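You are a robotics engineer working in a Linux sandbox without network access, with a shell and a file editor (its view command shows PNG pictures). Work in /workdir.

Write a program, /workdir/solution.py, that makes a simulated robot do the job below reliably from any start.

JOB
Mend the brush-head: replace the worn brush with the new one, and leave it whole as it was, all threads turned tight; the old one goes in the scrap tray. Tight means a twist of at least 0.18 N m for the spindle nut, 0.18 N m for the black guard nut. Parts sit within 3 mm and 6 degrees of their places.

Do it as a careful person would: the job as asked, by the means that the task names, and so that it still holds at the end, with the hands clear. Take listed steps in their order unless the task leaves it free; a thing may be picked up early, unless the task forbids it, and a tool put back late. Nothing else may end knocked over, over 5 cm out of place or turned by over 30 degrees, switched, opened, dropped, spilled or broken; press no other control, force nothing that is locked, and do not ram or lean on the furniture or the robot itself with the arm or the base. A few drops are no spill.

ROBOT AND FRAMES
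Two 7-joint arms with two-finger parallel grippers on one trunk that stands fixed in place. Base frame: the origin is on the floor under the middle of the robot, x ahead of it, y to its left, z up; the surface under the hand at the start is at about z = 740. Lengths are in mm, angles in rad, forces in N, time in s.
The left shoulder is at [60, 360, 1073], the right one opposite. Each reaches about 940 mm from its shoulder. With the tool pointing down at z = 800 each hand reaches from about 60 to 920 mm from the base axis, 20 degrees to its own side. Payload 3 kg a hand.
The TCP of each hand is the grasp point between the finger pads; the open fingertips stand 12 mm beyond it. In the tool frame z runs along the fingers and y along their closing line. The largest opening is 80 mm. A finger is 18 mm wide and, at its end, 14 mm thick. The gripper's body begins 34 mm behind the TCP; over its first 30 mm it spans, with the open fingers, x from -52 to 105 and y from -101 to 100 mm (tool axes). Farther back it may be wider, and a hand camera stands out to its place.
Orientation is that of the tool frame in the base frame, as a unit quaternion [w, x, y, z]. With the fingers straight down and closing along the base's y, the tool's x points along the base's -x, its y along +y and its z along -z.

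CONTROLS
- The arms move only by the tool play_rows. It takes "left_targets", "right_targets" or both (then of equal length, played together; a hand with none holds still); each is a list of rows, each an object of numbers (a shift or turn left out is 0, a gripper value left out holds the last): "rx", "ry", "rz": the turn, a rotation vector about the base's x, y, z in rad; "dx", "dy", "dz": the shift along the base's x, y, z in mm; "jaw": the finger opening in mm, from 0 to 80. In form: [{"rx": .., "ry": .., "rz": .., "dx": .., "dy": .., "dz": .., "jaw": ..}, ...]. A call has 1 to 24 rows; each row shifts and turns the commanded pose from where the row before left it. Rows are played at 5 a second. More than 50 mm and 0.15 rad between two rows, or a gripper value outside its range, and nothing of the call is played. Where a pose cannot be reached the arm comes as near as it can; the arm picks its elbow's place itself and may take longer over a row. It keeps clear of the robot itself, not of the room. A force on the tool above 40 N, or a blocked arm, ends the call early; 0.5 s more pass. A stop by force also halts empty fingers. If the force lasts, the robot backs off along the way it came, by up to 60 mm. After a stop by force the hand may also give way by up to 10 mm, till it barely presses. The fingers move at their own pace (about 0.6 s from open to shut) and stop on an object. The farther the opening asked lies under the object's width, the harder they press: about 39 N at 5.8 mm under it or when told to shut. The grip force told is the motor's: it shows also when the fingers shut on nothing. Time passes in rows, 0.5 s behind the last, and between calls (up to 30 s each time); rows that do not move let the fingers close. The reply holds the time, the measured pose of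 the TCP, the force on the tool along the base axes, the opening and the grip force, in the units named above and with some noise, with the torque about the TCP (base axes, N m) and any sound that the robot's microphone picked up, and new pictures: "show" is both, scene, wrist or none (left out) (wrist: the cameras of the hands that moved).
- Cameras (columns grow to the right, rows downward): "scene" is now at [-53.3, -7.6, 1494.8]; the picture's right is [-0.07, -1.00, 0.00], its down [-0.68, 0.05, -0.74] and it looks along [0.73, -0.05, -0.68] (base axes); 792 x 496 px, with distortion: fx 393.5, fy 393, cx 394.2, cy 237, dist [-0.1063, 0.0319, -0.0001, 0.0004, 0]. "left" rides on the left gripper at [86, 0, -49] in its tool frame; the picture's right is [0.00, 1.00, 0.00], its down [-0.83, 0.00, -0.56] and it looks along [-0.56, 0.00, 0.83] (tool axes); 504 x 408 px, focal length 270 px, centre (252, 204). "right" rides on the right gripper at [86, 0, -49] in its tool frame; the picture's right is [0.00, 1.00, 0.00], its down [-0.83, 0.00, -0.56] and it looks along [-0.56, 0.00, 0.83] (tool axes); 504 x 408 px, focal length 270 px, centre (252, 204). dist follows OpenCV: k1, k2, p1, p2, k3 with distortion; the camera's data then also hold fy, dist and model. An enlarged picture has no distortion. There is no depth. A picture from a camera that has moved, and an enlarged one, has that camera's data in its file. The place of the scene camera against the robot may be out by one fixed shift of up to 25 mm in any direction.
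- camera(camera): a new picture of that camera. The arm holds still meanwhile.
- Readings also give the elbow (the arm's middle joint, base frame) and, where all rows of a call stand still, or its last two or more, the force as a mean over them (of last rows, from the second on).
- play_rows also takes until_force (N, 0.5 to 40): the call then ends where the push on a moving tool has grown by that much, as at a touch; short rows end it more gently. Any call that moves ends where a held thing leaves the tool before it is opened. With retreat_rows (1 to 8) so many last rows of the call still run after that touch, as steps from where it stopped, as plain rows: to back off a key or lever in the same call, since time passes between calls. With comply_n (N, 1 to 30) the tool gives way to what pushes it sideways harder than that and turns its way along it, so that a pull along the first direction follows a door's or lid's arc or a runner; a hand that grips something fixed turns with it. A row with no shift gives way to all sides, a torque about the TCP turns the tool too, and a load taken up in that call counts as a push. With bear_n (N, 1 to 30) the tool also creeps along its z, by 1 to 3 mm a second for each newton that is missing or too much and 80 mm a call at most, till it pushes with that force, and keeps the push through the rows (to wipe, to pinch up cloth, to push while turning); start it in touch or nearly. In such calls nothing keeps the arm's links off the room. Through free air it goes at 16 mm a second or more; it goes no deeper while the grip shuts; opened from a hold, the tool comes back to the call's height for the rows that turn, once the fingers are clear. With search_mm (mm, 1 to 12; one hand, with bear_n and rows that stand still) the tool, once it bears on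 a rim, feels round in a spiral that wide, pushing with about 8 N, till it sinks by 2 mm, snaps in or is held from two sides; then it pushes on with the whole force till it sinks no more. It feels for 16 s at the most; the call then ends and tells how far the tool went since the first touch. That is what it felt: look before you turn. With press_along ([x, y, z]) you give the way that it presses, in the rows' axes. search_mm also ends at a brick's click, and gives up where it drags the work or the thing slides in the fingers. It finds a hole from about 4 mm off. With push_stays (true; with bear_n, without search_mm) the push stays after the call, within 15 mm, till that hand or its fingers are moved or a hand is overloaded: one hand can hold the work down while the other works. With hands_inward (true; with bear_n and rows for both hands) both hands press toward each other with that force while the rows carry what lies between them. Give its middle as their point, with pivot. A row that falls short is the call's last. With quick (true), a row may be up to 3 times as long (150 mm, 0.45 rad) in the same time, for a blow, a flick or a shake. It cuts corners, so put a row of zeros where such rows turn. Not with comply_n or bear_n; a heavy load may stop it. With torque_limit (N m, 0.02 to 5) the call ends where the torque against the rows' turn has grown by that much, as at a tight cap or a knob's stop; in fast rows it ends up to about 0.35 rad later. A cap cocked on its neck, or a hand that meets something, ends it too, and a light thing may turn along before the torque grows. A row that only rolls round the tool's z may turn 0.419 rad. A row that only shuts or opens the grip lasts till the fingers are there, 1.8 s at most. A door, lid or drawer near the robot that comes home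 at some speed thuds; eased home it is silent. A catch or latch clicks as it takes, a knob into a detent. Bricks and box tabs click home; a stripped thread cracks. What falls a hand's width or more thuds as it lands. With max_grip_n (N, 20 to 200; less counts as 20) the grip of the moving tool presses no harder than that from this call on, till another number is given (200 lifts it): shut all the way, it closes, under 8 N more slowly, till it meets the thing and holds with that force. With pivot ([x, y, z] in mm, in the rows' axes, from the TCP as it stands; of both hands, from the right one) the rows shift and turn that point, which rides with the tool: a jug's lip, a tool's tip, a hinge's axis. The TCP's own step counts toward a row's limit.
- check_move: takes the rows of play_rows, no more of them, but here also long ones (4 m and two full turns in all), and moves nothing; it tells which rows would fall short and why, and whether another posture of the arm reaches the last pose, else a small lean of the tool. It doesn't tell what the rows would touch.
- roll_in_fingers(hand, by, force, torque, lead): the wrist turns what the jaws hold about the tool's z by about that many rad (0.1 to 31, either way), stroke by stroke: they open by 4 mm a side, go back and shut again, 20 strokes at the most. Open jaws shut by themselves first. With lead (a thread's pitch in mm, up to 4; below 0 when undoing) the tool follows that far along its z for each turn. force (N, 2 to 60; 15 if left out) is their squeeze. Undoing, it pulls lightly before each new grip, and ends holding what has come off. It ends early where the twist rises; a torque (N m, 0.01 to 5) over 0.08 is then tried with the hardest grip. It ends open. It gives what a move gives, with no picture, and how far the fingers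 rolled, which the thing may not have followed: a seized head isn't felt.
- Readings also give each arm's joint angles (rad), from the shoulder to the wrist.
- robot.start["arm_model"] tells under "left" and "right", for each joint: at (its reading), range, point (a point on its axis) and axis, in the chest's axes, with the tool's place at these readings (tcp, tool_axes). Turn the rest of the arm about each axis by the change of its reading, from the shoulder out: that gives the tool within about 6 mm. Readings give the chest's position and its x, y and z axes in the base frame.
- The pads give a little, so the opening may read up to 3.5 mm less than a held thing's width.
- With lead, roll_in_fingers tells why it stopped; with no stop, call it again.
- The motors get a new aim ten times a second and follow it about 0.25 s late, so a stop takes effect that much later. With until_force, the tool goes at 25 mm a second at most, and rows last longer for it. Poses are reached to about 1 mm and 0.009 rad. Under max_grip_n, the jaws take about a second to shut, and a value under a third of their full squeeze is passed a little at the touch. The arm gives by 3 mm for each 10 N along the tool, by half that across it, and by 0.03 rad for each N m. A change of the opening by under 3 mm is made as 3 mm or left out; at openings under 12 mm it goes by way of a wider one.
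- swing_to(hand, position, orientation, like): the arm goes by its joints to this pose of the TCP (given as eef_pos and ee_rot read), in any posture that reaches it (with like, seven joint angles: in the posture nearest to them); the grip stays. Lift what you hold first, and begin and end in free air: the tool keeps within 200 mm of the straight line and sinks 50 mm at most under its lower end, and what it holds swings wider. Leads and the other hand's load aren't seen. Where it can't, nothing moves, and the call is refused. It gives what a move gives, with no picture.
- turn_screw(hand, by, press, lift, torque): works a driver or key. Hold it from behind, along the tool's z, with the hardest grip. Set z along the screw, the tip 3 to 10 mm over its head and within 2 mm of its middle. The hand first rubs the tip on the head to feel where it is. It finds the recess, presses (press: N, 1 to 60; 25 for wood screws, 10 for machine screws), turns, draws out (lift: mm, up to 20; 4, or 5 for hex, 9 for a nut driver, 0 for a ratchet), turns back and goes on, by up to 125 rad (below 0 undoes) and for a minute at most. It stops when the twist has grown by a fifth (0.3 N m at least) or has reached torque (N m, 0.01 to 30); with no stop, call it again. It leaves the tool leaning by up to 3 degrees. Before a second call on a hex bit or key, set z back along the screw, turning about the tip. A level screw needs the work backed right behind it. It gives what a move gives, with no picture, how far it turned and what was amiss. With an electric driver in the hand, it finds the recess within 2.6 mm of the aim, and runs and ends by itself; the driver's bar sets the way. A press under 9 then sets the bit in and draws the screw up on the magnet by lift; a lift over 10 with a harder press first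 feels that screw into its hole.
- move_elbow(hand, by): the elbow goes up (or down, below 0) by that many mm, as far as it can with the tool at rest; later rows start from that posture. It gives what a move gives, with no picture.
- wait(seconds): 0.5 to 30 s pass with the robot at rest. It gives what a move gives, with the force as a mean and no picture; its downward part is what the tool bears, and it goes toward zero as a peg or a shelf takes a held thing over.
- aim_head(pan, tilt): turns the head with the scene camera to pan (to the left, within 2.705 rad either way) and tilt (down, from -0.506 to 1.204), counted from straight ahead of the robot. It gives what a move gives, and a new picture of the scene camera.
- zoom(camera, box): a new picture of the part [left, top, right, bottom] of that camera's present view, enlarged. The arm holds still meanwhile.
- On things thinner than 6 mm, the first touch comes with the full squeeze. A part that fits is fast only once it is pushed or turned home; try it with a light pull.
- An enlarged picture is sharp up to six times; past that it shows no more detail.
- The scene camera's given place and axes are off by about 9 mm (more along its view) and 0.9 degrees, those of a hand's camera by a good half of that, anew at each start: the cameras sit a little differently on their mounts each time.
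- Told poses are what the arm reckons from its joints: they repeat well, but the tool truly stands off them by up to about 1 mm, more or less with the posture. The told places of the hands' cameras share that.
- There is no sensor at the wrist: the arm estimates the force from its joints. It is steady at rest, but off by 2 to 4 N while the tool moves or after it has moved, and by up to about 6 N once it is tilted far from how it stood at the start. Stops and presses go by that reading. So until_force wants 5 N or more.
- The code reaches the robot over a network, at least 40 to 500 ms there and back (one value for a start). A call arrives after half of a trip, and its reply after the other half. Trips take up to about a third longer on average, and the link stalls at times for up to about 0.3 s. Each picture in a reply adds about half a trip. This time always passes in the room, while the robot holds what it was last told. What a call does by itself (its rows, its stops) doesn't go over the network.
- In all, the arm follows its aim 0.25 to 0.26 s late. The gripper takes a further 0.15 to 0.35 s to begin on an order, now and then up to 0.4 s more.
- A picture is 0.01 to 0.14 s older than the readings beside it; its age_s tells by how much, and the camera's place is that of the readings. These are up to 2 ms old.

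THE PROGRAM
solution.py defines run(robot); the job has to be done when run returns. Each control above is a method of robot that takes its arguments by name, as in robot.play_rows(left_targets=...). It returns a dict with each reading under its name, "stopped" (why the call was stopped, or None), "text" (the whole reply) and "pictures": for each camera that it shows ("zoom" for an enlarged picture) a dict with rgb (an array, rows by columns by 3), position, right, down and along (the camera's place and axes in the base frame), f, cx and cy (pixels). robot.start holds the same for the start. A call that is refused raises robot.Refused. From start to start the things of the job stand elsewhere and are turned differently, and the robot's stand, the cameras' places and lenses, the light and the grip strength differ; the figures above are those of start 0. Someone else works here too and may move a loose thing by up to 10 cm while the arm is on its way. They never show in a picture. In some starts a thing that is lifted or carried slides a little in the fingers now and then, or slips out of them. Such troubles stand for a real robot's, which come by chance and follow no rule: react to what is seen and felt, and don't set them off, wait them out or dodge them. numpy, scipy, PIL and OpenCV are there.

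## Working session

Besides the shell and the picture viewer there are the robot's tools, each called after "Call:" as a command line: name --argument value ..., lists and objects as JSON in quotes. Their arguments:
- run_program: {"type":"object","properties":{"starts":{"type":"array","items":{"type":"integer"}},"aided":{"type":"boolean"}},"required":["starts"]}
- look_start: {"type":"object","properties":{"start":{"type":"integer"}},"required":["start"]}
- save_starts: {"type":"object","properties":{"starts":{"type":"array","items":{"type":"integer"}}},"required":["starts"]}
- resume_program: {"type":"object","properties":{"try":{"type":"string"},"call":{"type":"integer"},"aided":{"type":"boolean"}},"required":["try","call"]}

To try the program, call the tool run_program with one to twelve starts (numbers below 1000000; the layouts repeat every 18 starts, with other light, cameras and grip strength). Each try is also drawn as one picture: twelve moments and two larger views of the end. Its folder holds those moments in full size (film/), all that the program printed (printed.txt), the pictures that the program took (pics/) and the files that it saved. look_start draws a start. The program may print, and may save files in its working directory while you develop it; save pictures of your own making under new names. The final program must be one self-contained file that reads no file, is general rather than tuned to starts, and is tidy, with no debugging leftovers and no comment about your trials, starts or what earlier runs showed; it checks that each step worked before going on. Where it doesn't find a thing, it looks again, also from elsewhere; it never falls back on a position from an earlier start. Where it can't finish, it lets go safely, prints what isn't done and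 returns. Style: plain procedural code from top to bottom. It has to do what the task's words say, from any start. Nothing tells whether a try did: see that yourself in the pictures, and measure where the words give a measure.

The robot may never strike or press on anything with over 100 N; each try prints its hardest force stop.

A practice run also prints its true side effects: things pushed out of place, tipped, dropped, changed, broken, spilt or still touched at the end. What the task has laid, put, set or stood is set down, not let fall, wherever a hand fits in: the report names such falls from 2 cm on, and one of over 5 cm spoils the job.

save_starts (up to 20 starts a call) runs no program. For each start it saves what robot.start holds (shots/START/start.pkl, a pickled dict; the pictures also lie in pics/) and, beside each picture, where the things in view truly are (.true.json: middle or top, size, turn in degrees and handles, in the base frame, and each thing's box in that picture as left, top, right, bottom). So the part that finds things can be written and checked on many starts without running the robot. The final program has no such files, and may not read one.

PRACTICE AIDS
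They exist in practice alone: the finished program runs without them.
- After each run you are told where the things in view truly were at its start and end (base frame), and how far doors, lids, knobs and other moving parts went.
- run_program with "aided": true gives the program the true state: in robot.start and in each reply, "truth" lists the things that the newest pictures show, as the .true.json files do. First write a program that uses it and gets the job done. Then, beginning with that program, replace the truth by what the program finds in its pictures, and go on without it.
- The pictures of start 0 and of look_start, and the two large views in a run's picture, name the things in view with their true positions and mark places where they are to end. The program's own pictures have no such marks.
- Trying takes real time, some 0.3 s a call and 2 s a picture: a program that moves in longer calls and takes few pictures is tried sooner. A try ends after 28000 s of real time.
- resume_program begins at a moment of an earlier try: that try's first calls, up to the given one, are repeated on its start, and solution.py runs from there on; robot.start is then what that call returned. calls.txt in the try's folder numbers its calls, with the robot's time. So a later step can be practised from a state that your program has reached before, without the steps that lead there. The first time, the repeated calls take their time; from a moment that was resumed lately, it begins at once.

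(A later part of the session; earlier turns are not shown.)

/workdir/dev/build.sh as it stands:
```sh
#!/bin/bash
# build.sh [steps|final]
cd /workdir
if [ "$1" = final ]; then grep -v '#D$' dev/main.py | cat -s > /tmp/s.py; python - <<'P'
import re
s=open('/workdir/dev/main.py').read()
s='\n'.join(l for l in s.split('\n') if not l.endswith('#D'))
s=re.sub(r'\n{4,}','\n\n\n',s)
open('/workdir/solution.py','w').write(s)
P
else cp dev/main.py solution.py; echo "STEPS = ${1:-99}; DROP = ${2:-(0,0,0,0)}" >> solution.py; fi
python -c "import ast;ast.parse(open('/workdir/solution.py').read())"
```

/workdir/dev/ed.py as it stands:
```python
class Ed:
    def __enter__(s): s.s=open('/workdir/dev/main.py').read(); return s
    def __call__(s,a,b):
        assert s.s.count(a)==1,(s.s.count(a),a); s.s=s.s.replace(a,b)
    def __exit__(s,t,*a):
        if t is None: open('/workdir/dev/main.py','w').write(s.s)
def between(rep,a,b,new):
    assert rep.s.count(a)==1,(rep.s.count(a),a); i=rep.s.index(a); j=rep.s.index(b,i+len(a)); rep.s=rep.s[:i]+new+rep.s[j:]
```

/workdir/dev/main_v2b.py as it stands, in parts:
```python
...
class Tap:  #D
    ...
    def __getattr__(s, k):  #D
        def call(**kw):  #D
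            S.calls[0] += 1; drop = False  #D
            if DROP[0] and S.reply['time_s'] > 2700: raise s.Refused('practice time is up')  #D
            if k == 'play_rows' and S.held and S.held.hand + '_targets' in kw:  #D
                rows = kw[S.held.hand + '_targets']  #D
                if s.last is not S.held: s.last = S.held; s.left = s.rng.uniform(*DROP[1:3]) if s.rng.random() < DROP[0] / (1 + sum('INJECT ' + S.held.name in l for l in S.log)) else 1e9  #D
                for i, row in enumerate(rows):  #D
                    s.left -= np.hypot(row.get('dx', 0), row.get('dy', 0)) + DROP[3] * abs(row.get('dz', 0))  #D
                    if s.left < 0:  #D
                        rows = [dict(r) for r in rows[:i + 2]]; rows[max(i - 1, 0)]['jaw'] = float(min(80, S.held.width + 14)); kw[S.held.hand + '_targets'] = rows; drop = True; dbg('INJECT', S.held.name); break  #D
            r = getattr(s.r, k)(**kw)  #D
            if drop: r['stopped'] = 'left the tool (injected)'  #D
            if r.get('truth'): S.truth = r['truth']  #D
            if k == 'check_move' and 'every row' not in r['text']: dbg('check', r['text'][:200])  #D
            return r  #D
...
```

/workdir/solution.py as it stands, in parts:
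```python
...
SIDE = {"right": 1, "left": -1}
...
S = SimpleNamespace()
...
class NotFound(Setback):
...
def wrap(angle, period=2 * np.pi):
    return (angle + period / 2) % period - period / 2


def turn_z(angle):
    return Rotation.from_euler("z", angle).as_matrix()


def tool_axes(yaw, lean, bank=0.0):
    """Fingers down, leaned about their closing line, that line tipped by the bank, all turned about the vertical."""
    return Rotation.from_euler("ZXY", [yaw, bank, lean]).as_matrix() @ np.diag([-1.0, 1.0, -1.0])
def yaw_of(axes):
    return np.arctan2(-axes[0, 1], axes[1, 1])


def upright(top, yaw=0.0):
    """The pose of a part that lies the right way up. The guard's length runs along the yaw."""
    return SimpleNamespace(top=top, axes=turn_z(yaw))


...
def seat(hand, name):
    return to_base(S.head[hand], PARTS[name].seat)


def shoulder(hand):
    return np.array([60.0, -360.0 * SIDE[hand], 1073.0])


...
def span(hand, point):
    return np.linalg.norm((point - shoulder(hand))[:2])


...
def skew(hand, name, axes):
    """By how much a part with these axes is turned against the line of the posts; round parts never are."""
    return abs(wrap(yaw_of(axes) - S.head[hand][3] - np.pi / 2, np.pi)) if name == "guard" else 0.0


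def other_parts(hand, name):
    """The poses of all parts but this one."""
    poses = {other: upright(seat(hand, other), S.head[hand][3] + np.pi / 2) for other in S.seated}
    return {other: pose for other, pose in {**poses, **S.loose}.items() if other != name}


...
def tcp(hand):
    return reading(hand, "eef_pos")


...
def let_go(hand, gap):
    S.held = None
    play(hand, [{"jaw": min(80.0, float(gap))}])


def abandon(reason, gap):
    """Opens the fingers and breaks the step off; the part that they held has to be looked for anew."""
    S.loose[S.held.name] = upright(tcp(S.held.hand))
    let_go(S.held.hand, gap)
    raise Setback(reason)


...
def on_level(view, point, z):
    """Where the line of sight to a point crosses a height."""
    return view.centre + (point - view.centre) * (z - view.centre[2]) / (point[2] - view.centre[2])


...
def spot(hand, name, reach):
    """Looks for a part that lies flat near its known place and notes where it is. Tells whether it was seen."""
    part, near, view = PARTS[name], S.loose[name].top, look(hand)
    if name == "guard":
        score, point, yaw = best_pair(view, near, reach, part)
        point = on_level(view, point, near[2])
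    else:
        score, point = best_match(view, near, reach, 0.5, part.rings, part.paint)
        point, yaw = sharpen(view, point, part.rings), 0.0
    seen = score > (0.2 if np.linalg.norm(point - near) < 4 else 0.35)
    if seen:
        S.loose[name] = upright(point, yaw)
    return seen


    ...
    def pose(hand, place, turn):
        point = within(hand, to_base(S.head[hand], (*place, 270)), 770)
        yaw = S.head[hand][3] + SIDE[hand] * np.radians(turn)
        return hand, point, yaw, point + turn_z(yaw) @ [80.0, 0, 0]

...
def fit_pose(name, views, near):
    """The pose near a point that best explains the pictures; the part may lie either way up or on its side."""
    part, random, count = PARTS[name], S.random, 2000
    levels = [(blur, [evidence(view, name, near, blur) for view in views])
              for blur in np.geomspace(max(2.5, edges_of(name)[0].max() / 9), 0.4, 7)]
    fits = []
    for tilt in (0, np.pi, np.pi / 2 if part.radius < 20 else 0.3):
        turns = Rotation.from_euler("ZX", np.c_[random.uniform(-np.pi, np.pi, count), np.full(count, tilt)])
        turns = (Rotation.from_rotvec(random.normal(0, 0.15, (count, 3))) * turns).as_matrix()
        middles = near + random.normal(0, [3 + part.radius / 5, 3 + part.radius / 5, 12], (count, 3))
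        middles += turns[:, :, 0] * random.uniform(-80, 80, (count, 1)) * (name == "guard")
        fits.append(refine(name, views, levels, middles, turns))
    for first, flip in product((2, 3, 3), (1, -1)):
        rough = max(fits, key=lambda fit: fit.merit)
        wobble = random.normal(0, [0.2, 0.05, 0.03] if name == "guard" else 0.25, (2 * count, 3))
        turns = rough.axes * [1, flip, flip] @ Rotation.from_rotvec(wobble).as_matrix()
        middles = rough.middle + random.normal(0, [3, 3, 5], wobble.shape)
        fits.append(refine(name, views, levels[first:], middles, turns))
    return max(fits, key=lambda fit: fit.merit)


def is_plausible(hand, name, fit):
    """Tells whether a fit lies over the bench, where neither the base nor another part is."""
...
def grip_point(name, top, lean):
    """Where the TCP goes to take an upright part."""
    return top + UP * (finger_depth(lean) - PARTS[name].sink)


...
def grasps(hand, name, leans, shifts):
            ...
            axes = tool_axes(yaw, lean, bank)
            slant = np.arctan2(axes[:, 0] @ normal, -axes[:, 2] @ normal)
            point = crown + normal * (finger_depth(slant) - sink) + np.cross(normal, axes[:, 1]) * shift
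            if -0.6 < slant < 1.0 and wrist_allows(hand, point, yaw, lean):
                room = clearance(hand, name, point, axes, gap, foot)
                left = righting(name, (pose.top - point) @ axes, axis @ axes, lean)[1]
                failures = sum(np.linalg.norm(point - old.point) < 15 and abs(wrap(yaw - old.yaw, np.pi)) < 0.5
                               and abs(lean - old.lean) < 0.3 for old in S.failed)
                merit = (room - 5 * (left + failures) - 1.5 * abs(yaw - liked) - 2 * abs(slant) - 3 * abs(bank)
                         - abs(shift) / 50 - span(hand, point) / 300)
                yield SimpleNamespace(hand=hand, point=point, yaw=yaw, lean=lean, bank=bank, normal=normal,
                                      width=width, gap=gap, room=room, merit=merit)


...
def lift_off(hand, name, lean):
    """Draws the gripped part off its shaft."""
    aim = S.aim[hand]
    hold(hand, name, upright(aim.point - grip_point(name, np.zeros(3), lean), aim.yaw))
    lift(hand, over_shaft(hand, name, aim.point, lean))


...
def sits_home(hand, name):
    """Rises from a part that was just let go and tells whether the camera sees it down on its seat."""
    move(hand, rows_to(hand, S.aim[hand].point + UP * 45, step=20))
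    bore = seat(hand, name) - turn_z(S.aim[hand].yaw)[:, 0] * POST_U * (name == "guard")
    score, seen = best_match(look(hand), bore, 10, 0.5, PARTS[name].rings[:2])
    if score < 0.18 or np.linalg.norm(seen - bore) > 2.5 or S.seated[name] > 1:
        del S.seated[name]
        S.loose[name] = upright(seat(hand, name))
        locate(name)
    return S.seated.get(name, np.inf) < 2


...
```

```bash
cd /workdir/dev; cat > /tmp/e1.py <<'EOF'
from ed import *
with Ed() as rep:
    rep('''def shoulder(hand):''', '''def post_line(hand):
    """The yaw of the seated guard."""
    return S.head[hand][3] + np.pi / 2


def shoulder(hand):''')
    rep('abs(wrap(yaw_of(axes) - S.head[hand][3] - np.pi / 2, np.pi)) if name', 'abs(wrap(yaw_of(axes) - post_line(hand), np.pi)) if name')
    rep('upright(seat(hand, other), S.head[hand][3] + np.pi / 2)', 'upright(seat(hand, other), post_line(hand))')
    rep('''    S.loose[S.held.name] = upright(tcp(S.held.hand))
    let_go(S.held.hand, gap)
''', '''    hand = S.held.hand
    S.loose[S.held.name] = upright(tcp(hand), yaw_of(S.aim[hand].axes @ S.held.axes))
    let_go(hand, gap)
''')
    rep('''        point = on_level(view, point, near[2])
''', '''        known = yaw_of(S.loose[name].axes)
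        point, yaw = on_level(view, point, near[2]), known + wrap(yaw - known, np.pi)
''')
    rep('''.as_matrix()
    top = fit.middle + axes[:, 2] * part.tall / 2
''', '''.as_matrix()
    elif axes[:, 0] @ S.loose[name].axes[:, 0] < 0:     # its ends look alike: take the nearer way round
        axes = axes * [-1, -1, 1]
    top = fit.middle + axes[:, 2] * part.tall / 2
''')
    rep('''                merit = (room - 5 * (left + failures) - 1.5 * abs(yaw - liked) - 2 * abs(slant) - 3 * abs(bank)
                         - abs(shift) / 50 - span(hand, point) / 300)
''', '''                swaps_ends = name == "guard" and axis[2] > 0 > SIDE[hand] * np.cos(yaw - yaw_of(pose.axes))
                merit = (room - 5 * (left + failures + swaps_ends) - 1.5 * abs(yaw - liked) - 2 * abs(slant)
                         - 3 * abs(bank) - abs(shift) / 50 - span(hand, point) / 300)
''')
    rep('grip_point(name, np.zeros(3), lean), aim.yaw))', 'grip_point(name, np.zeros(3), lean), post_line(hand)))')
    rep('S.loose[name] = upright(seat(hand, name))', 'S.loose[name] = upright(seat(hand, name), post_line(hand))')
    rep('''    return max(fits, key=lambda fit: fit.merit)


def is_plausible''', '''    return max(fits, key=lambda fit: fit.merit * (1.2 if fit.axes[2, 2] < 0 else 1))    # undersides show fewer edges


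def is_plausible''')
    # injection restricted by name (debug only)
    rep("s.rng.random() < DROP[0] / (1", "s.rng.random() < DROP[0] * (3 if S.held.name == 'guard' else 1) / (1")
EOF
PYTHONPATH=. python /tmp/e1.py; ./build.sh final; cd ..; awk 'length>120{print FILENAME": "FNR": "length}' solution.py; dev/build.sh 99 '(0.3,20,450,1)'; timeout 300 python dev/plan.py 2>&1 | tail -3; cat dev/plan.py | head -40
```

```text
15 l 8/ -90 r 8/  90 l 8/ -90 l 8/ -90 l 8/ -90 l 8/-180 l 8/-180 | new l 8/-160 spa l 8/-180 gre l 8/-180 fla l 8/ -90 spi l 8/ -90 gua l 8/ -90 rig r 8/  90 lef l 8/ -90 3.1
16 l 8/ -90 r 8/  90 r 8/  90 r 8/  90 r 8/  90 r 8/ 180 r 8/ 180 | new l 8/-160 spa r 8/ 180 gre r 8/ 180 fla r 8/  90 spi r 8/  90 gua r 8/  90 rig r 8/  90 lef l 8/ -90 3.1
17 l 8/ -90 r 8/  90 r 8/  90 r 8/  90 r 8/  90 r 8/ 180 r 8/ 170 | new brush NONE spa r 8/ 170 gre r 8/ 180 fla r 8/  90 spi r 8/  90 gua r 8/  90 rig r 8/  90 lef l 8/ -90 3.1
import sys,time; sys.path.insert(0,'/workdir/dev')
import numpy as np, main as m, ik
from main import *
m.dbg=lambda *a:None; m.can_travel=lambda *a:True
class Done(Exception): pass
def sd(floor,yaw,lean):
    point,pose=resting(floor,yaw,lean); S.loose[S.held.name]=pose; raise Done
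m.set_down=sd
ob=m.best_of
def bo(o,l):
    r=ob(o,l); S.last=r; return r
m.best_of=bo
covers = ["left nut", "right nut", "guard", "spindle nut", "flange", "green brush", "spacer"]
for n in range(18):
    t=time.time()
    c,psi,nb,tr=ik.layout(n)
    head=np.r_[c,740,psi]; S.head={'left':head,'right':head}; S.failed=[]
    S.tray=to_base(head,(279,72,37)); S.seated={k:0 for k in PARTS if k!='new brush'}; S.loose={'new brush':upright(np.r_[nb[:2],780] if nb else to_base(head,(-250,40,40)))}
    out=[]
    for name in covers:
        hand=nearer_hand(seat('right',name)); yaw,lean=work_pose(hand,name); part=PARTS[name]
        S.aim={hand:SimpleNamespace(point=grip_point(name,seat(hand,name),lean),axes=tool_axes(yaw,lean),yaw=yaw,lean=lean,bank=0)}
        S.reply={hand+'_width':part.width}
        hold(hand,name,upright(seat(hand,name),yaw))
        try: m.park()
        except Done: pass
        S.held=None
        out.append(f"{hand[0]}{S.last.room:2.0f}/{np.degrees(S.last.yaw-psi):4.0f}{'' if is_parked(name) else '!!'}")
    del S.seated['worn brush']; out.append('|')
    for name in ['new brush']+covers[::-1]:
        hand=nearer_hand(S.loose[name].top if name=='new brush' else seat('right',name)); lean=work_pose(hand,name)[1]
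        g=ob(grasps(hand,name,[lean],[0]),2); out.append(f"{name[:3]} {hand[0]}{g.room:2.0f}/{np.degrees(g.yaw-psi):4.0f}" if g else name+' NONE')
        del S.loose[name]; S.seated[name]=0
    print(n,' '.join(out),round(time.time()-t,1))
```

```bash
cd /workdir; tail -1 solution.py
```

```text
STEPS = 99; DROP = (0.3,20,450,1)
```

Call:
run_program --starts '[300,301,302,303,304,305,306,307,308,309,310,311]' --aided true

```text
start 300: the program ran to its end; ended at 1355 s after 748 calls; force stops 0; side effects: none; picture: runs/024_start300/film.png
truly, at the start (base frame, mm): new brush middle [667.0, 386.0, 766.0], turned -147.0 degrees; green brush middle [704.0, 89.0, 840.0], turned -78.0 degrees; steel flange middle [704.0, 89.0, 859.0], turned -78.0 degrees; brush guard middle [704.0, 89.0, 891.0], turned -78.0 degrees; spindle nut middle [704.0, 89.0, 872.0], turned -78.0 degrees; black guard nut middle [689.0, 165.0, 897.0], turned -78.0 degrees; black guard nut middle [720.0, 12.0, 897.0], turned -78.0 degrees; worn brush middle [704.0, 89.0, 800.0], turned -78.0 degrees; scrap tray top [835.0, -170.0, 756.0], turned -78.0 degrees; scrap tray middle [835.0, -170.0, 764.0], turned -78.0 degrees
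truly, at the end (base frame, mm): new brush middle [705.0, 90.0, 800.0], turned -166.0 degrees; blue spacer middle [705.0, 90.0, 820.0], turned -80.0 degrees; green brush middle [706.0, 90.0, 840.0], turned -79.0 degrees; steel flange middle [706.0, 90.0, 859.0], turned -169.0 degrees; brush guard middle [705.0, 90.0, 891.0], turned -79.0 degrees; spindle nut middle [705.0, 89.0, 872.0], turned -169.0 degrees; black guard nut middle [690.0, 166.0, 897.0], turned 70.0 degrees; black guard nut middle [721.0, 13.0, 897.0], turned 111.0 degrees; worn brush middle [828.0, -165.0, 770.0], turned -104.0 degrees; scrap tray top [836.0, -170.0, 756.0], turned -78.0 degrees
Setback: the left nut slipped out of the fingers.
Setback: the right nut slipped out of the fingers.
Setback: the guard slipped out of the fingers.
Setback: the guard slipped out of the fingers.
Setback: the spindle nut slipped out of the fingers.
Setback: the spacer slipped out of the fingers.
The spindle nut is tight: 0.38 N m after 6.07 turns.
The right nut is tight: 0.37 N m after 6.03 turns.
The left nut is tight: 0.47 N m after 6.06 turns.
The brush-head is mended.

start 301: the program ran to its end; ended at 2165 s after 1115 calls; force stops 0; side effects: none; picture: runs/024_start301/film.png
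truly, at the start (base frame, mm): new brush middle [715.0, 243.0, 766.0], turned 99.0 degrees; green brush middle [720.0, 75.0, 840.0], turned -83.0 degrees; steel flange middle [720.0, 75.0, 859.0], turned -83.0 degrees; brush guard middle [720.0, 75.0, 891.0], turned -83.0 degrees; spindle nut middle [720.0, 75.0, 872.0], turned -83.0 degrees; black guard nut middle [711.0, 152.0, 897.0], turned -83.0 degrees; black guard nut middle [729.0, -3.0, 897.0], turned -83.0 degrees; worn brush middle [720.0, 75.0, 800.0], turned -83.0 degrees; scrap tray top [827.0, -195.0, 756.0], turned -83.0 degrees; scrap tray middle [827.0, -195.0, 764.0], turned -83.0 degrees; polisher gearbox middle [720.0, 75.0, 826.0], turned -83.0 degrees
truly, at the end (base frame, mm): new brush middle [720.0, 75.0, 800.0], turned 76.0 degrees; green brush middle [720.0, 75.0, 840.0], turned -83.0 degrees; steel flange middle [720.0, 75.0, 859.0], turned -173.0 degrees; brush guard middle [720.0, 76.0, 891.0], turned -83.0 degrees; spindle nut middle [720.0, 75.0, 872.0], turned 64.0 degrees; black guard nut middle [712.0, 153.0, 897.0], turned 102.0 degrees; black guard nut middle [729.0, -2.0, 897.0], turned -116.0 degrees; worn brush middle [821.0, -191.0, 770.0], turned -101.0 degrees; scrap tray top [828.0, -210.0, 756.0], turned -82.0 degrees
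Setback: the left nut slipped out of the fingers.
Setback: the guard slipped out of the fingers.
Setback: something is in the way of the guard.
Setback: something is in the way of the guard.
Setback: something is in the way of the guard.
Setback: something is in the way of the guard.
Setback: something is in the way of the guard.
Setback: something is in the way of the guard.
Setback: something is in the way of the guard.
Setback: something is in the way of the guard.
Setback: something is in the way of the guard.
Setback: something is in the way of the guard.
Setback: the spacer slipped out of the fingers.
Setback: the worn brush slipped out of the fingers.
The spindle nut is tight: 0.52 N m after 6.06 turns.
The right nut is tight: 0.46 N m after 6.08 turns.
The left nut is tight: 0.50 N m after 6.09 turns.
The brush-head is mended.

start 302: the program ran to its end; ended at 1615 s after 883 calls; force stops 0; side effects: none; picture: runs/024_start302/film.png
truly, at the start (base frame, mm): new brush middle [726.0, 122.0, 766.0], turned -169.0 degrees; green brush middle [652.0, -47.0, 840.0], turned -93.0 degrees; steel flange middle [652.0, -47.0, 859.0], turned -93.0 degrees; brush guard middle [652.0, -47.0, 891.0], turned -93.0 degrees; black guard nut middle [656.0, 31.0, 897.0], turned -93.0 degrees; black guard nut middle [648.0, -125.0, 897.0], turned -93.0 degrees; worn brush middle [652.0, -47.0, 800.0], turned -93.0 degrees; scrap tray top [712.0, -330.0, 756.0], turned -93.0 degrees; polisher gearbox middle [652.0, -47.0, 826.0], turned -93.0 degrees; brush-head leaflet middle [924.0, 179.0, 873.0], turned -93.0 degrees; scrap tray middle [712.0, -330.0, 764.0], turned -93.0 degrees; polisher kit board middle [657.0, -47.0, 751.0], turned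 -93.0 degrees
truly, at the end (base frame, mm): new brush middle [652.0, -47.0, 800.0], turned 137.0 degrees; green brush middle [653.0, -47.0, 840.0], turned -93.0 degrees; steel flange middle [652.0, -47.0, 859.0], turned 35.0 degrees; brush guard middle [653.0, -48.0, 891.0], turned -93.0 degrees; black guard nut middle [656.0, 31.0, 897.0], turned 46.0 degrees; black guard nut middle [648.0, -125.0, 897.0], turned -110.0 degrees; worn brush middle [707.0, -326.0, 770.0], turned -115.0 degrees; scrap tray top [712.0, -331.0, 756.0], turned -93.0 degrees
Setback: the guard slipped out of the fingers.
Setback: the green brush slipped out of the fingers.
Setback: the spacer slipped out of the fingers.
Setback: the worn brush slipped out of the fingers.
Setback: the new brush slipped out of the fingers.
Setback: the spacer slipped out of the fingers.
Setback: the spindle nut slipped out of the fingers.
Setback: the spindle nut slipped out of the fingers.
The spindle nut is tight: 0.48 N m after 6.07 turns.
Setback: the guard does not go over its shaft.
Setback: the right nut slipped out of the fingers.
The right nut is tight: 0.40 N m after 6.02 turns.
The left nut is tight: 0.42 N m after 6.04 turns.
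The brush-head is mended.

start 303: the program ran to its end; ended at 1787 s after 873 calls; force stops 0; side effects: none; picture: runs/024_start303/film.png
truly, at the start (base frame, mm): new brush middle [820.0, 252.0, 766.0], turned 123.0 degrees; green brush middle [710.0, 29.0, 840.0], turned -97.0 degrees; steel flange middle [710.0, 29.0, 859.0], turned -97.0 degrees; brush guard middle [710.0, 29.0, 891.0], turned -97.0 degrees; spindle nut middle [710.0, 29.0, 872.0], turned -97.0 degrees; black guard nut middle [720.0, 107.0, 897.0], turned -97.0 degrees; black guard nut middle [700.0, -48.0, 897.0], turned -97.0 degrees; worn brush middle [710.0, 29.0, 800.0], turned -97.0 degrees; scrap tray top [750.0, -258.0, 756.0], turned -97.0 degrees; scrap tray middle [750.0, -258.0, 764.0], turned -97.0 degrees
truly, at the end (base frame, mm): new brush middle [711.0, 30.0, 800.0], turned 103.0 degrees; green brush middle [711.0, 30.0, 840.0], turned -97.0 degrees; steel flange middle [711.0, 30.0, 859.0], turned 173.0 degrees; brush guard middle [524.0, 188.0, 754.0], turned -86.0 degrees; spindle nut middle [711.0, 30.0, 872.0], turned 62.0 degrees; black guard nut middle [555.0, 188.0, 749.0], turned -21.0 degrees; black guard nut middle [481.0, -77.0, 747.0], turned 58.0 degrees; worn brush middle [744.0, -252.0, 770.0], turned -109.0 degrees; scrap tray top [750.0, -257.0, 756.0], turned -97.0 degrees
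Setback: the left nut slipped out of the fingers.
Setback: the guard slipped out of the fingers.
Setback: the green brush slipped out of the fingers.
Setback: the spacer slipped out of the fingers.
Setback: the worn brush slipped out of the fingers.
The spindle nut is tight: 0.41 N m after 6.04 turns.
Setback: the guard slipped out of the fingers.
Setback: the fingers shut to 0.0 mm, which is not the guard.
Setback: something is in the way of the guard.
Setback: something is in the way of the guard.
Setback: something is in the way of the guard.
Setback: something is in the way of the guard.
Setback: something is in the way of the guard.
Setback: something is in the way of the guard.
Setback: something is in the way of the guard.
Setback: something is in the way of the guard.
Setback: something is in the way of the guard.
Setback: the guard slipped out of the fingers.
Gave up because the guard slipped out of the fingers. Not done: fit the guard; fit the right nut; fit the left nut.

start 304: the program ran to its end; ended at 866 s after 451 calls; force stops 0; side effects: none; picture: runs/024_start304/film.png
truly, at the start (base frame, mm): new brush middle [755.0, 279.0, 766.0], turned -123.0 degrees; green brush middle [706.0, -27.0, 840.0], turned -96.0 degrees; steel flange middle [706.0, -27.0, 859.0], turned -96.0 degrees; brush guard middle [706.0, -27.0, 891.0], turned -96.0 degrees; spindle nut middle [706.0, -27.0, 872.0], turned -96.0 degrees; black guard nut middle [714.0, 51.0, 897.0], turned -96.0 degrees; black guard nut middle [698.0, -105.0, 897.0], turned -96.0 degrees; worn brush middle [706.0, -27.0, 800.0], turned -96.0 degrees; scrap tray top [752.0, -313.0, 756.0], turned -96.0 degrees; scrap tray middle [752.0, -313.0, 764.0], turned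 -96.0 degrees; polisher gearbox middle [706.0, -27.0, 826.0], turned -96.0 degrees
truly, at the end (base frame, mm): new brush middle [755.0, 279.0, 766.0], turned -123.0 degrees; green brush middle [707.0, -27.0, 840.0], turned -96.0 degrees; steel flange middle [707.0, -27.0, 859.0], turned -96.0 degrees; brush guard middle [539.0, -10.0, 753.0], turned -95.0 degrees; spindle nut middle [707.0, -27.0, 872.0], turned -96.0 degrees; black guard nut middle [516.0, 122.0, 747.0], turned 16.0 degrees; black guard nut middle [479.0, -139.0, 747.0], turned 61.0 degrees; worn brush middle [707.0, -27.0, 800.0], turned -96.0 degrees; scrap tray top [752.0, -313.0, 756.0], turned -96.0 degrees
Setback: the guard slipped out of the fingers.
Setback: something is in the way of the guard.
Setback: something is in the way of the guard.
Setback: something is in the way of the guard.
Setback: something is in the way of the guard.
Setback: something is in the way of the guard.
Setback: something is in the way of the guard.
Setback: something is in the way of the guard.
Setback: something is in the way of the guard.
Setback: something is in the way of the guard.
Setback: something is in the way of the guard.
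Setback: something is in the way of the guard.
Gave up because something is in the way of the guard. Not done: take off the guard; take off the spindle nut; take off the flange; take off the green brush; take off the spacer; put the worn brush in the scrap tray; fit the new brush; fit the spacer; fit the green brush; fit the flange; fit the spindle nut; fit the guard; fit the right nut; fit the left nut.

start 305: the program ran to its end; ended at 1555 s after 707 calls; force stops 0; side effects: none; picture: runs/024_start305/film.png
truly, at the start (base frame, mm): new brush middle [731.0, 111.0, 766.0], turned 128.0 degrees; green brush middle [651.0, -61.0, 840.0], turned -97.0 degrees; steel flange middle [651.0, -61.0, 859.0], turned -97.0 degrees; brush guard middle [651.0, -61.0, 891.0], turned -97.0 degrees; black guard nut middle [662.0, 16.0, 897.0], turned -97.0 degrees; black guard nut middle [641.0, -138.0, 897.0], turned -97.0 degrees; worn brush middle [651.0, -61.0, 800.0], turned -97.0 degrees; scrap tray top [690.0, -348.0, 756.0], turned -97.0 degrees; scrap tray middle [690.0, -348.0, 764.0], turned -97.0 degrees; polisher gearbox middle [651.0, -61.0, 826.0], turned -97.0 degrees; polisher kit board middle [656.0, -62.0, 751.0], turned -97.0 degrees
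truly, at the end (base frame, mm): new brush middle [653.0, -61.0, 800.0], turned 107.0 degrees; green brush middle [653.0, -61.0, 840.0], turned -101.0 degrees; steel flange middle [653.0, -61.0, 859.0], turned -7.0 degrees; brush guard middle [653.0, -61.0, 891.0], turned -98.0 degrees; black guard nut middle [663.0, 16.0, 897.0], turned 59.0 degrees; black guard nut middle [642.0, -138.0, 897.0], turned 84.0 degrees; worn brush middle [685.0, -343.0, 770.0], turned -117.0 degrees; scrap tray top [690.0, -348.0, 756.0], turned -97.0 degrees; scrap tray middle [690.0, -348.0, 764.0], turned -97.0 degrees
Setback: the right nut slipped out of the fingers.
Setback: the right nut slipped out of the fingers.
Setback: the guard slipped out of the fingers.
Setback: the flange slipped out of the fingers.
Setback: the green brush slipped out of the fingers.
The spindle nut is tight: 0.65 N m after 6.15 turns.
Setback: the guard slipped out of the fingers.
The right nut is tight: 0.39 N m after 6.11 turns.
The left nut is tight: 0.37 N m after 6.02 turns.
The brush-head is mended.

start 306: the program ran to its end; ended at 2711 s after 1337 calls; force stops 0; side effects: ph nut was dropped, not set down; ph green was dropped, not set down; ph guard was dropped, not set down; picture: runs/024_start306/film.png
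truly, at the start (base frame, mm): new brush middle [684.0, 192.0, 766.0], turned 155.0 degrees; green brush middle [659.0, -37.0, 840.0], turned -93.0 degrees; steel flange middle [659.0, -37.0, 859.0], turned -93.0 degrees; brush guard middle [659.0, -37.0, 891.0], turned -93.0 degrees; spindle nut middle [659.0, -37.0, 872.0], turned -93.0 degrees; black guard nut middle [663.0, 41.0, 897.0], turned -93.0 degrees; black guard nut middle [654.0, -115.0, 897.0], turned -93.0 degrees; worn brush middle [659.0, -37.0, 800.0], turned -93.0 degrees; scrap tray top [718.0, -321.0, 756.0], turned -93.0 degrees; scrap tray middle [718.0, -321.0, 764.0], turned -93.0 degrees; polisher gearbox middle [659.0, -37.0, 826.0], turned -93.0 degrees; polisher kit board middle [664.0, -37.0, 751.0], turned -93.0 degrees
truly, at the end (base frame, mm): new brush middle [658.0, -37.0, 800.0], turned 145.0 degrees; green brush middle [659.0, -38.0, 840.0], turned -91.0 degrees; steel flange middle [659.0, -38.0, 859.0], turned -3.0 degrees; brush guard middle [500.0, -30.0, 755.0], turned -93.0 degrees; spindle nut middle [658.0, -38.0, 872.0], turned -64.0 degrees; black guard nut middle [461.0, 104.0, 747.0], turned 19.0 degrees; black guard nut middle [436.0, -161.0, 747.0], turned 180.0 degrees; worn brush middle [712.0, -316.0, 770.0], turned -114.0 degrees; scrap tray top [718.0, -321.0, 756.0], turned -93.0 degrees; polisher gearbox middle [658.0, -38.0, 826.0], turned -93.0 degrees; polisher kit board middle [664.0, -37.0, 751.0], turned -93.0 degrees; scrap tray middle [718.0, -321.0, 764.0], turned -93.0 degrees
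: 0.0, 'rx': 0.007949, 'ry': -0.001933, 'rz': -0.0}, {'dx': -2.054545, 'dy': -40.618182, 'dz': 13.754545, 'rx': -2.1e-05, 'ry': -9.2e-05, 'rz': 0.021685}, {'dx': -2.054545, 'dy': -40.618182, 'dz': 13.754545, 'rx': -1.9e-05, 'ry': -9.2e-05, 'rz': 0.021685}, {'dx': -2.054545, 'dy': -40.618182, 'dz': 13.754545, 'rx': -1.7e-05, 'ry': -9.2e-05, 'rz': 0.021685}, {'dx': -2.054545, 'dy': -40.618182, 'dz': 13.754545, 'rx': -1.5e-05, 'ry': -9.3e-05, 'rz': 0.021685}, {'dx': -2.054545, 'dy': -40.618182, 'dz': 13.754545, 'rx': -1.3e-05, 'ry': -9.3e-05, 'rz': 0.021685}, {'dx': -2.054545, 'dy': -40.618182, 'dz': 13.754545, 'rx': -1.1e-05, 'ry': -9.3e-05, 'rz': 0.021685}, {'dx': -2.054545, 'dy': -40.618182, 'dz': 13.754545, 'rx': -9e-06, 'ry': -9.4e-05, 'rz': 0.021685}, {'dx': -2.054545, 'dy': -40.618182, 'dz': 13.754545, 'rx': -7e-06, 'ry': -9.4e-05, 'rz': 0.021685}, {'dx': -2.054545, 'dy': -40.618182, 'dz': 13.754545, 'rx': -5e-06, 'ry': -9.4e-05, 'rz': 0.021685}, {'dx': -2.054545, 'dy': -40.618182, 'dz': 13.754545, 'rx': -3e-06, 'ry': -9.4e-05, 'rz': 0.021685}, {'dx': -2.054545, 'dy': -40.618182, 'dz': 13.754545, 'rx': -1e-06, 'ry': -9.4e-05, 'rz': 0.021685}]
The hands are not clear yet: a move was refused (practice time is up).
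[{'dx': 0.0, 'dy': 0.0, 'dz': 0.0, 'rx': 0.007949, 'ry': -0.001933, 'rz': -0.0}, {'dx': -2.054545, 'dy': -40.618182, 'dz': 13.754545, 'rx': -2.1e-05, 'ry': -9.2e-05, 'rz': 0.021685}, {'dx': -2.054545, 'dy': -40.618182, 'dz': 13.754545, 'rx': -1.9e-05, 'ry': -9.2e-05, 'rz': 0.021685}, {'dx': -2.054545, 'dy': -40.618182, 'dz': 13.754545, 'rx': -1.7e-05, 'ry': -9.2e-05, 'rz': 0.021685}, {'dx': -2.054545, 'dy': -40.618182, 'dz': 13.754545, 'rx': -1.5e-05, 'ry': -9.3e-05, 'rz': 0.021685}, {'dx': -2.054545, 'dy': -40.618182, 'dz': 13.754545, 'rx': -1.3e-05, 'ry': -9.3e-05, 'rz': 0.021685}, {'dx': -2.054545, 'dy': -40.618182, 'dz': 13.754545, 'rx': -1.1e-05, 'ry': -9.3e-05, 'rz': 0.021685}, {'dx': -2.054545, 'dy': -40.618182, 'dz': 13.754545, 'rx': -9e-06, 'ry': -9.4e-05, 'rz': 0.021685}, {'dx': -2.054545, 'dy': -40.618182, 'dz': 13.754545, 'rx': -7e-06, 'ry': -9.4e-05, 'rz': 0.021685}, {'dx': -2.054545, 'dy': -40.618182, 'dz': 13.754545, 'rx': -5e-06, 'ry': -9.4e-05, 'rz': 0.021685}, {'dx': -2.054545, 'dy': -40.618182, 'dz': 13.754545, 'rx': -3e-06, 'ry': -9.4e-05, 'rz': 0.021685}, {'dx': -2.054545, 'dy': -40.618182, 'dz': 13.754545, 'rx': -1e-06, 'ry': -9.4e-05, 'rz': 0.021685}]
The hands are not clear yet: a move was refused (practice time is up).

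start 307: the program ran to its end; ended at 2707 s after 1170 calls; force stops 1, the hardest at 40 N; side effects: none; picture: runs/024_start307/film.png
truly, at the start (base frame, mm): new brush middle [756.0, 250.0, 766.0], turned -7.0 degrees; green brush middle [762.0, 11.0, 840.0], turned -76.0 degrees; steel flange middle [762.0, 11.0, 859.0], turned -76.0 degrees; brush guard middle [762.0, 11.0, 891.0], turned -76.0 degrees; spindle nut middle [762.0, 11.0, 872.0], turned -76.0 degrees; black guard nut middle [743.0, 87.0, 897.0], turned -76.0 degrees; black guard nut middle [780.0, -65.0, 897.0], turned -76.0 degrees; worn brush middle [762.0, 11.0, 800.0], turned -76.0 degrees; scrap tray top [901.0, -243.0, 756.0], turned -76.0 degrees; polisher gearbox middle [762.0, 11.0, 826.0], turned -76.0 degrees
truly, at the end (base frame, mm): new brush middle [756.0, 250.0, 766.0], turned -7.0 degrees; green brush middle [761.0, 11.0, 840.0], turned -76.0 degrees; steel flange middle [761.0, 11.0, 859.0], turned -76.0 degrees; brush guard middle [671.0, -10.0, 776.0], turned -70.0 degrees; spindle nut middle [761.0, 11.0, 872.0], turned -76.0 degrees; black guard nut middle [532.0, 89.0, 747.0], turned 42.0 degrees; black guard nut middle [585.0, -172.0, 747.0], turned 92.0 degrees; worn brush middle [761.0, 11.0, 800.0], turned -76.0 degrees; scrap tray top [901.0, -243.0, 756.0], turned -76.0 degrees
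row 4 (left hand): the force on the tool passed its limit at 40 N (the readings are from after the stop); the commanded pose is now the measured one.
Setback: the fingers shut to 0.0 mm, which is not the guard.
Setback: the fingers shut to 0.0 mm, which is not the guard.
[{'dx': 22.633965, 'dy': -35.688784, 'dz': -13.605997, 'rx': 0.0, 'ry': 0.0, 'rz': 0.044471}, {'dx': 22.633965, 'dy': -35.688784, 'dz': -13.605997, 'rx': 0.0, 'ry': 0.0, 'rz': 0.044471}, {'dx': 22.633965, 'dy': -35.688784, 'dz': -13.605997, 'rx': 0.0, 'ry': 0.0, 'rz': 0.044471}, {'dx': 22.633965, 'dy': -35.688784, 'dz': -13.605997, 'rx': 0.0, 'ry': 0.0, 'rz': 0.044471}, {'dx': 22.633965, 'dy': -35.688784, 'dz': -13.605997, 'rx': 0.0, 'ry': 0.0, 'rz': 0.044471}, {'dx': 22.633965, 'dy': -35.688784, 'dz': -13.605997, 'rx': 0.0, 'ry': 0.0, 'rz': 0.044471}, {'dx': 22.633965, 'dy': -35.688784, 'dz': -13.605997, 'rx': 0.0, 'ry': 0.0, 'rz': 0.044471}, {'dx': 22.633965, 'dy': -35.688784, 'dz': -13.605997, 'rx': 0.0, 'ry': 0.0, 'rz': 0.044471}, {'dx': 22.633965, 'dy': -35.688784, 'dz': -13.605997, 'rx': 0.0, 'ry': 0.0, 'rz': 0.044471}, {'dx': 22.633965, 'dy': -35.688784, 'dz': -13.605997, 'rx': 0.0, 'ry': 0.0, 'rz': 0.044471}, {'dx': 22.633965, 'dy': -35.688784, 'dz': -13.605997, 'rx': 0.0, 'ry': 0.0, 'rz': 0.044471, 'jaw': 80.0}]
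Setback: a move was refused (practice time is up).
[{'dx': 0.0, 'dy': 0.0, 'dz': 0.0, 'rx': 0.0, 'ry': 0.0, 'rz': 0.0}]
Setback: a move was refused (practice time is up).
[{'dx': 0.0, 'dy': 0.0, 'dz': 0.0, 'rx': -0.004008, 'ry': 3.2e-05, 'rz': -0.0}]
Setback: a move was refused (practice time is up).
[{'dx': 0.0, 'dy': 0.0, 'dz': 0.0, 'rx': -0.004008, 'ry': 3.2e-05, 'rz': -0.0}]
Setback: a move was refused (practice time is up).
[{'dx': 0.0, 'dy': 0.0, 'dz': 0.0, 'rx': -0.004008, 'ry': 3.2e-05, 'rz': -0.0}]
Setback: a move was refused (practice time is up).
[{'dx': 0.0, 'dy': 0.0, 'dz': 0.0, 'rx': -0.004008, 'ry': 3.2e-05, 'rz': -0.0}]
Setback: a move was refused (practice time is up).
[{'dx': 0.0, 'dy': 0.0, 'dz': 0.0, 'rx': -0.004008, 'ry': 3.2e-05, 'rz': -0.0}]
Setback: a move was refused (practice time is up).
Gave up because a move was refused (practice time is up). Not done: take off the guard; take off the spindle nut; take off the flange; take off the green brush; take off the spacer; put the worn brush in the scrap tray; fit the new brush; fit the spacer; fit the green brush; fit the flange; fit the spindle nut; fit the guard; fit the right nut; fit the left nut.

start 308: the program ran to its end; ended at 1419 s after 698 calls; force stops 0; side effects: none; picture: runs/024_start308/film.png
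truly, at the start (base frame, mm): new brush middle [630.0, 284.0, 766.0], turned 67.0 degrees; green brush middle [626.0, 10.0, 840.0], turned -89.0 degrees; steel flange middle [626.0, 10.0, 859.0], turned -89.0 degrees; brush guard middle [626.0, 10.0, 891.0], turned -89.0 degrees; spindle nut middle [626.0, 10.0, 872.0], turned -89.0 degrees; black guard nut middle [624.0, 88.0, 897.0], turned -89.0 degrees; black guard nut middle [628.0, -68.0, 897.0], turned -89.0 degrees; worn brush middle [626.0, 10.0, 800.0], turned -89.0 degrees; scrap tray top [708.0, -268.0, 756.0], turned -89.0 degrees; scrap tray middle [708.0, -268.0, 764.0], turned -89.0 degrees; polisher gearbox middle [626.0, 10.0, 826.0], turned -89.0 degrees; polisher kit board middle [631.0, 10.0, 751.0], turned -89.0 degrees
truly, at the end (base frame, mm): new brush middle [627.0, 10.0, 800.0], turned 47.0 degrees; green brush middle [626.0, 11.0, 840.0], turned -88.0 degrees; steel flange middle [626.0, 10.0, 859.0], turned -89.0 degrees; brush guard middle [627.0, 11.0, 891.0], turned -89.0 degrees; spindle nut middle [626.0, 10.0, 872.0], turned -130.0 degrees; black guard nut middle [625.0, 88.0, 897.0], turned 61.0 degrees; black guard nut middle [628.0, -68.0, 897.0], turned -163.0 degrees; worn brush middle [703.0, -262.0, 770.0], turned -109.0 degrees; scrap tray top [708.0, -281.0, 756.0], turned -88.0 degrees
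Setback: the guard slipped out of the fingers.
Setback: the spacer slipped out of the fingers.
Setback: the spindle nut slipped out of the fingers.
The spindle nut is tight: 0.67 N m after 6.82 turns.
Setback: the guard slipped out of the fingers.
Setback: the right nut slipped out of the fingers.
The right nut is tight: 0.46 N m after 6.08 turns.
The left nut is tight: 0.43 N m after 6.06 turns.
The brush-head is mended.

start 309: the program ran to its end; ended at 1848 s after 887 calls; force stops 1, the hardest at 40 N; side effects: ph guard was dropped, not set down; ph flange was dropped, not set down; picture: runs/024_start309/film.png
truly, at the start (base frame, mm): new brush middle [728.0, 309.0, 766.0], turned -54.0 degrees; green brush middle [721.0, 73.0, 840.0], turned -77.0 degrees; steel flange middle [721.0, 73.0, 859.0], turned -77.0 degrees; brush guard middle [721.0, 73.0, 891.0], turned -77.0 degrees; spindle nut middle [721.0, 73.0, 872.0], turned -77.0 degrees; black guard nut middle [703.0, 149.0, 897.0], turned -77.0 degrees; black guard nut middle [739.0, -3.0, 897.0], turned -77.0 degrees; worn brush middle [721.0, 73.0, 800.0], turned -77.0 degrees; scrap tray top [859.0, -182.0, 756.0], turned -77.0 degrees; scrap tray middle [859.0, -182.0, 764.0], turned -77.0 degrees
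truly, at the end (base frame, mm): new brush middle [723.0, 73.0, 800.0], turned -63.0 degrees; green brush middle [722.0, 72.0, 840.0], turned -77.0 degrees; steel flange middle [722.0, 73.0, 859.0], turned 176.0 degrees; brush guard middle [722.0, 73.0, 891.0], turned -77.0 degrees; black guard nut middle [704.0, 149.0, 897.0], turned 76.0 degrees; black guard nut middle [740.0, -3.0, 897.0], turned -114.0 degrees; worn brush middle [853.0, -178.0, 770.0], turned -105.0 degrees; scrap tray top [859.0, -182.0, 756.0], turned -77.0 degrees
Setback: the guard slipped out of the fingers.
Setback: the guard slipped out of the fingers.
Setback: the spacer slipped out of the fingers.
Setback: the spacer slipped out of the fingers.
Setback: the flange slipped out of the fingers.
Setback: the flange slipped out of the fingers.
The spindle nut is tight: 0.38 N m after 6.05 turns.
Setback: the guard slipped out of the fingers.
Setback: the guard slipped out of the fingers.
The right nut is tight: 0.49 N m after 6.07 turns.
Setback: the left nut slipped out of the fingers.
The left nut is tight: 0.36 N m after 6.03 turns.
The brush-head is mended.

start 310: the program ran to its end; ended at 1725 s after 996 calls; force stops 0; side effects: ph worn was dropped, not set down; ph brown was dropped, not set down; ph guard was dropped, not set down; picture: runs/024_start310/film.png
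truly, at the start (base frame, mm): new brush middle [762.0, 113.0, 766.0], turned 149.0 degrees; green brush middle [691.0, -112.0, 840.0], turned -100.0 degrees; steel flange middle [691.0, -112.0, 859.0], turned -100.0 degrees; brush guard middle [691.0, -112.0, 891.0], turned -100.0 degrees; black guard nut middle [704.0, -35.0, 897.0], turned -100.0 degrees; black guard nut middle [678.0, -189.0, 897.0], turned -100.0 degrees; worn brush middle [691.0, -112.0, 800.0], turned -100.0 degrees; scrap tray top [718.0, -400.0, 756.0], turned -100.0 degrees; scrap tray middle [718.0, -400.0, 764.0], turned -100.0 degrees
truly, at the end (base frame, mm): new brush middle [691.0, -113.0, 800.0], turned -107.0 degrees; green brush middle [691.0, -113.0, 840.0], turned -105.0 degrees; steel flange middle [691.0, -113.0, 859.0], turned -12.0 degrees; brush guard middle [691.0, -113.0, 891.0], turned -99.0 degrees; spindle nut middle [690.0, -113.0, 872.0], turned 56.0 degrees; black guard nut middle [703.0, -36.0, 897.0], turned -127.0 degrees; black guard nut middle [677.0, -190.0, 897.0], turned -134.0 degrees; worn brush middle [711.0, -396.0, 770.0], turned -175.0 degrees; scrap tray top [718.0, -401.0, 756.0], turned -100.0 degrees; scrap tray middle [718.0, -401.0, 764.0], turned -100.0 degrees
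Setback: the guard slipped out of the fingers.
Setback: the guard slipped out of the fingers.
Setback: the flange slipped out of the fingers.
Setback: the worn brush slipped out of the fingers.
Setback: the worn brush slipped out of the fingers.
Setback: the new brush slipped out of the fingers.
Setback: the fingers shut to 0.0 mm, which is not the new brush.
Setback: the new brush slipped out of the fingers.
Setback: the spindle nut does not go over its shaft.
The spindle nut is tight: 0.45 N m after 6.06 turns.
Setback: the guard slipped out of the fingers.
The right nut is tight: 0.45 N m after 6.09 turns.
The left nut is tight: 0.42 N m after 6.09 turns.
The brush-head is mended.

start 311: the program ran to its end; ended at 1369 s after 706 calls; force stops 0; side effects: none; picture: runs/024_start311/film.png
truly, at the start (base frame, mm): new brush middle [764.0, 274.0, 766.0], turned -69.0 degrees; green brush middle [663.0, -16.0, 840.0], turned -98.0 degrees; steel flange middle [663.0, -16.0, 859.0], turned -98.0 degrees; brush guard middle [663.0, -16.0, 891.0], turned -98.0 degrees; spindle nut middle [663.0, -16.0, 872.0], turned -98.0 degrees; black guard nut middle [674.0, 61.0, 897.0], turned -98.0 degrees; black guard nut middle [653.0, -93.0, 897.0], turned -98.0 degrees; worn brush middle [663.0, -16.0, 800.0], turned -98.0 degrees; scrap tray top [700.0, -304.0, 756.0], turned -98.0 degrees; scrap tray middle [700.0, -304.0, 764.0], turned -98.0 degrees; polisher gearbox middle [663.0, -16.0, 826.0], turned -98.0 degrees; brush-head leaflet middle [953.0, 187.0, 873.0], turned -98.0 degrees; polisher kit board middle [668.0, -17.0, 751.0], turned -98.0 degrees
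truly, at the end (base frame, mm): new brush middle [665.0, -17.0, 800.0], turned -100.0 degrees; green brush middle [664.0, -17.0, 840.0], turned -95.0 degrees; steel flange middle [665.0, -18.0, 859.0], turned -8.0 degrees; brush guard middle [665.0, -18.0, 891.0], turned -98.0 degrees; spindle nut middle [664.0, -17.0, 872.0], turned -120.0 degrees; black guard nut middle [675.0, 60.0, 897.0], turned 155.0 degrees; black guard nut middle [654.0, -94.0, 897.0], turned -21.0 degrees; worn brush middle [695.0, -300.0, 770.0], turned -112.0 degrees; scrap tray top [701.0, -304.0, 756.0], turned -98.0 degrees
Setback: the left nut slipped out of the fingers.
Setback: the right nut slipped out of the fingers.
Setback: the new brush slipped out of the fingers.
Setback: the green brush slipped out of the fingers.
Setback: the green brush slipped out of the fingers.
The spindle nut is tight: 0.35 N m after 6.09 turns.
Setback: the guard slipped out of the fingers.
The right nut is tight: 0.37 N m after 6.01 turns.
The left nut is tight: 0.43 N m after 6.04 turns.
The brush-head is mended.
```

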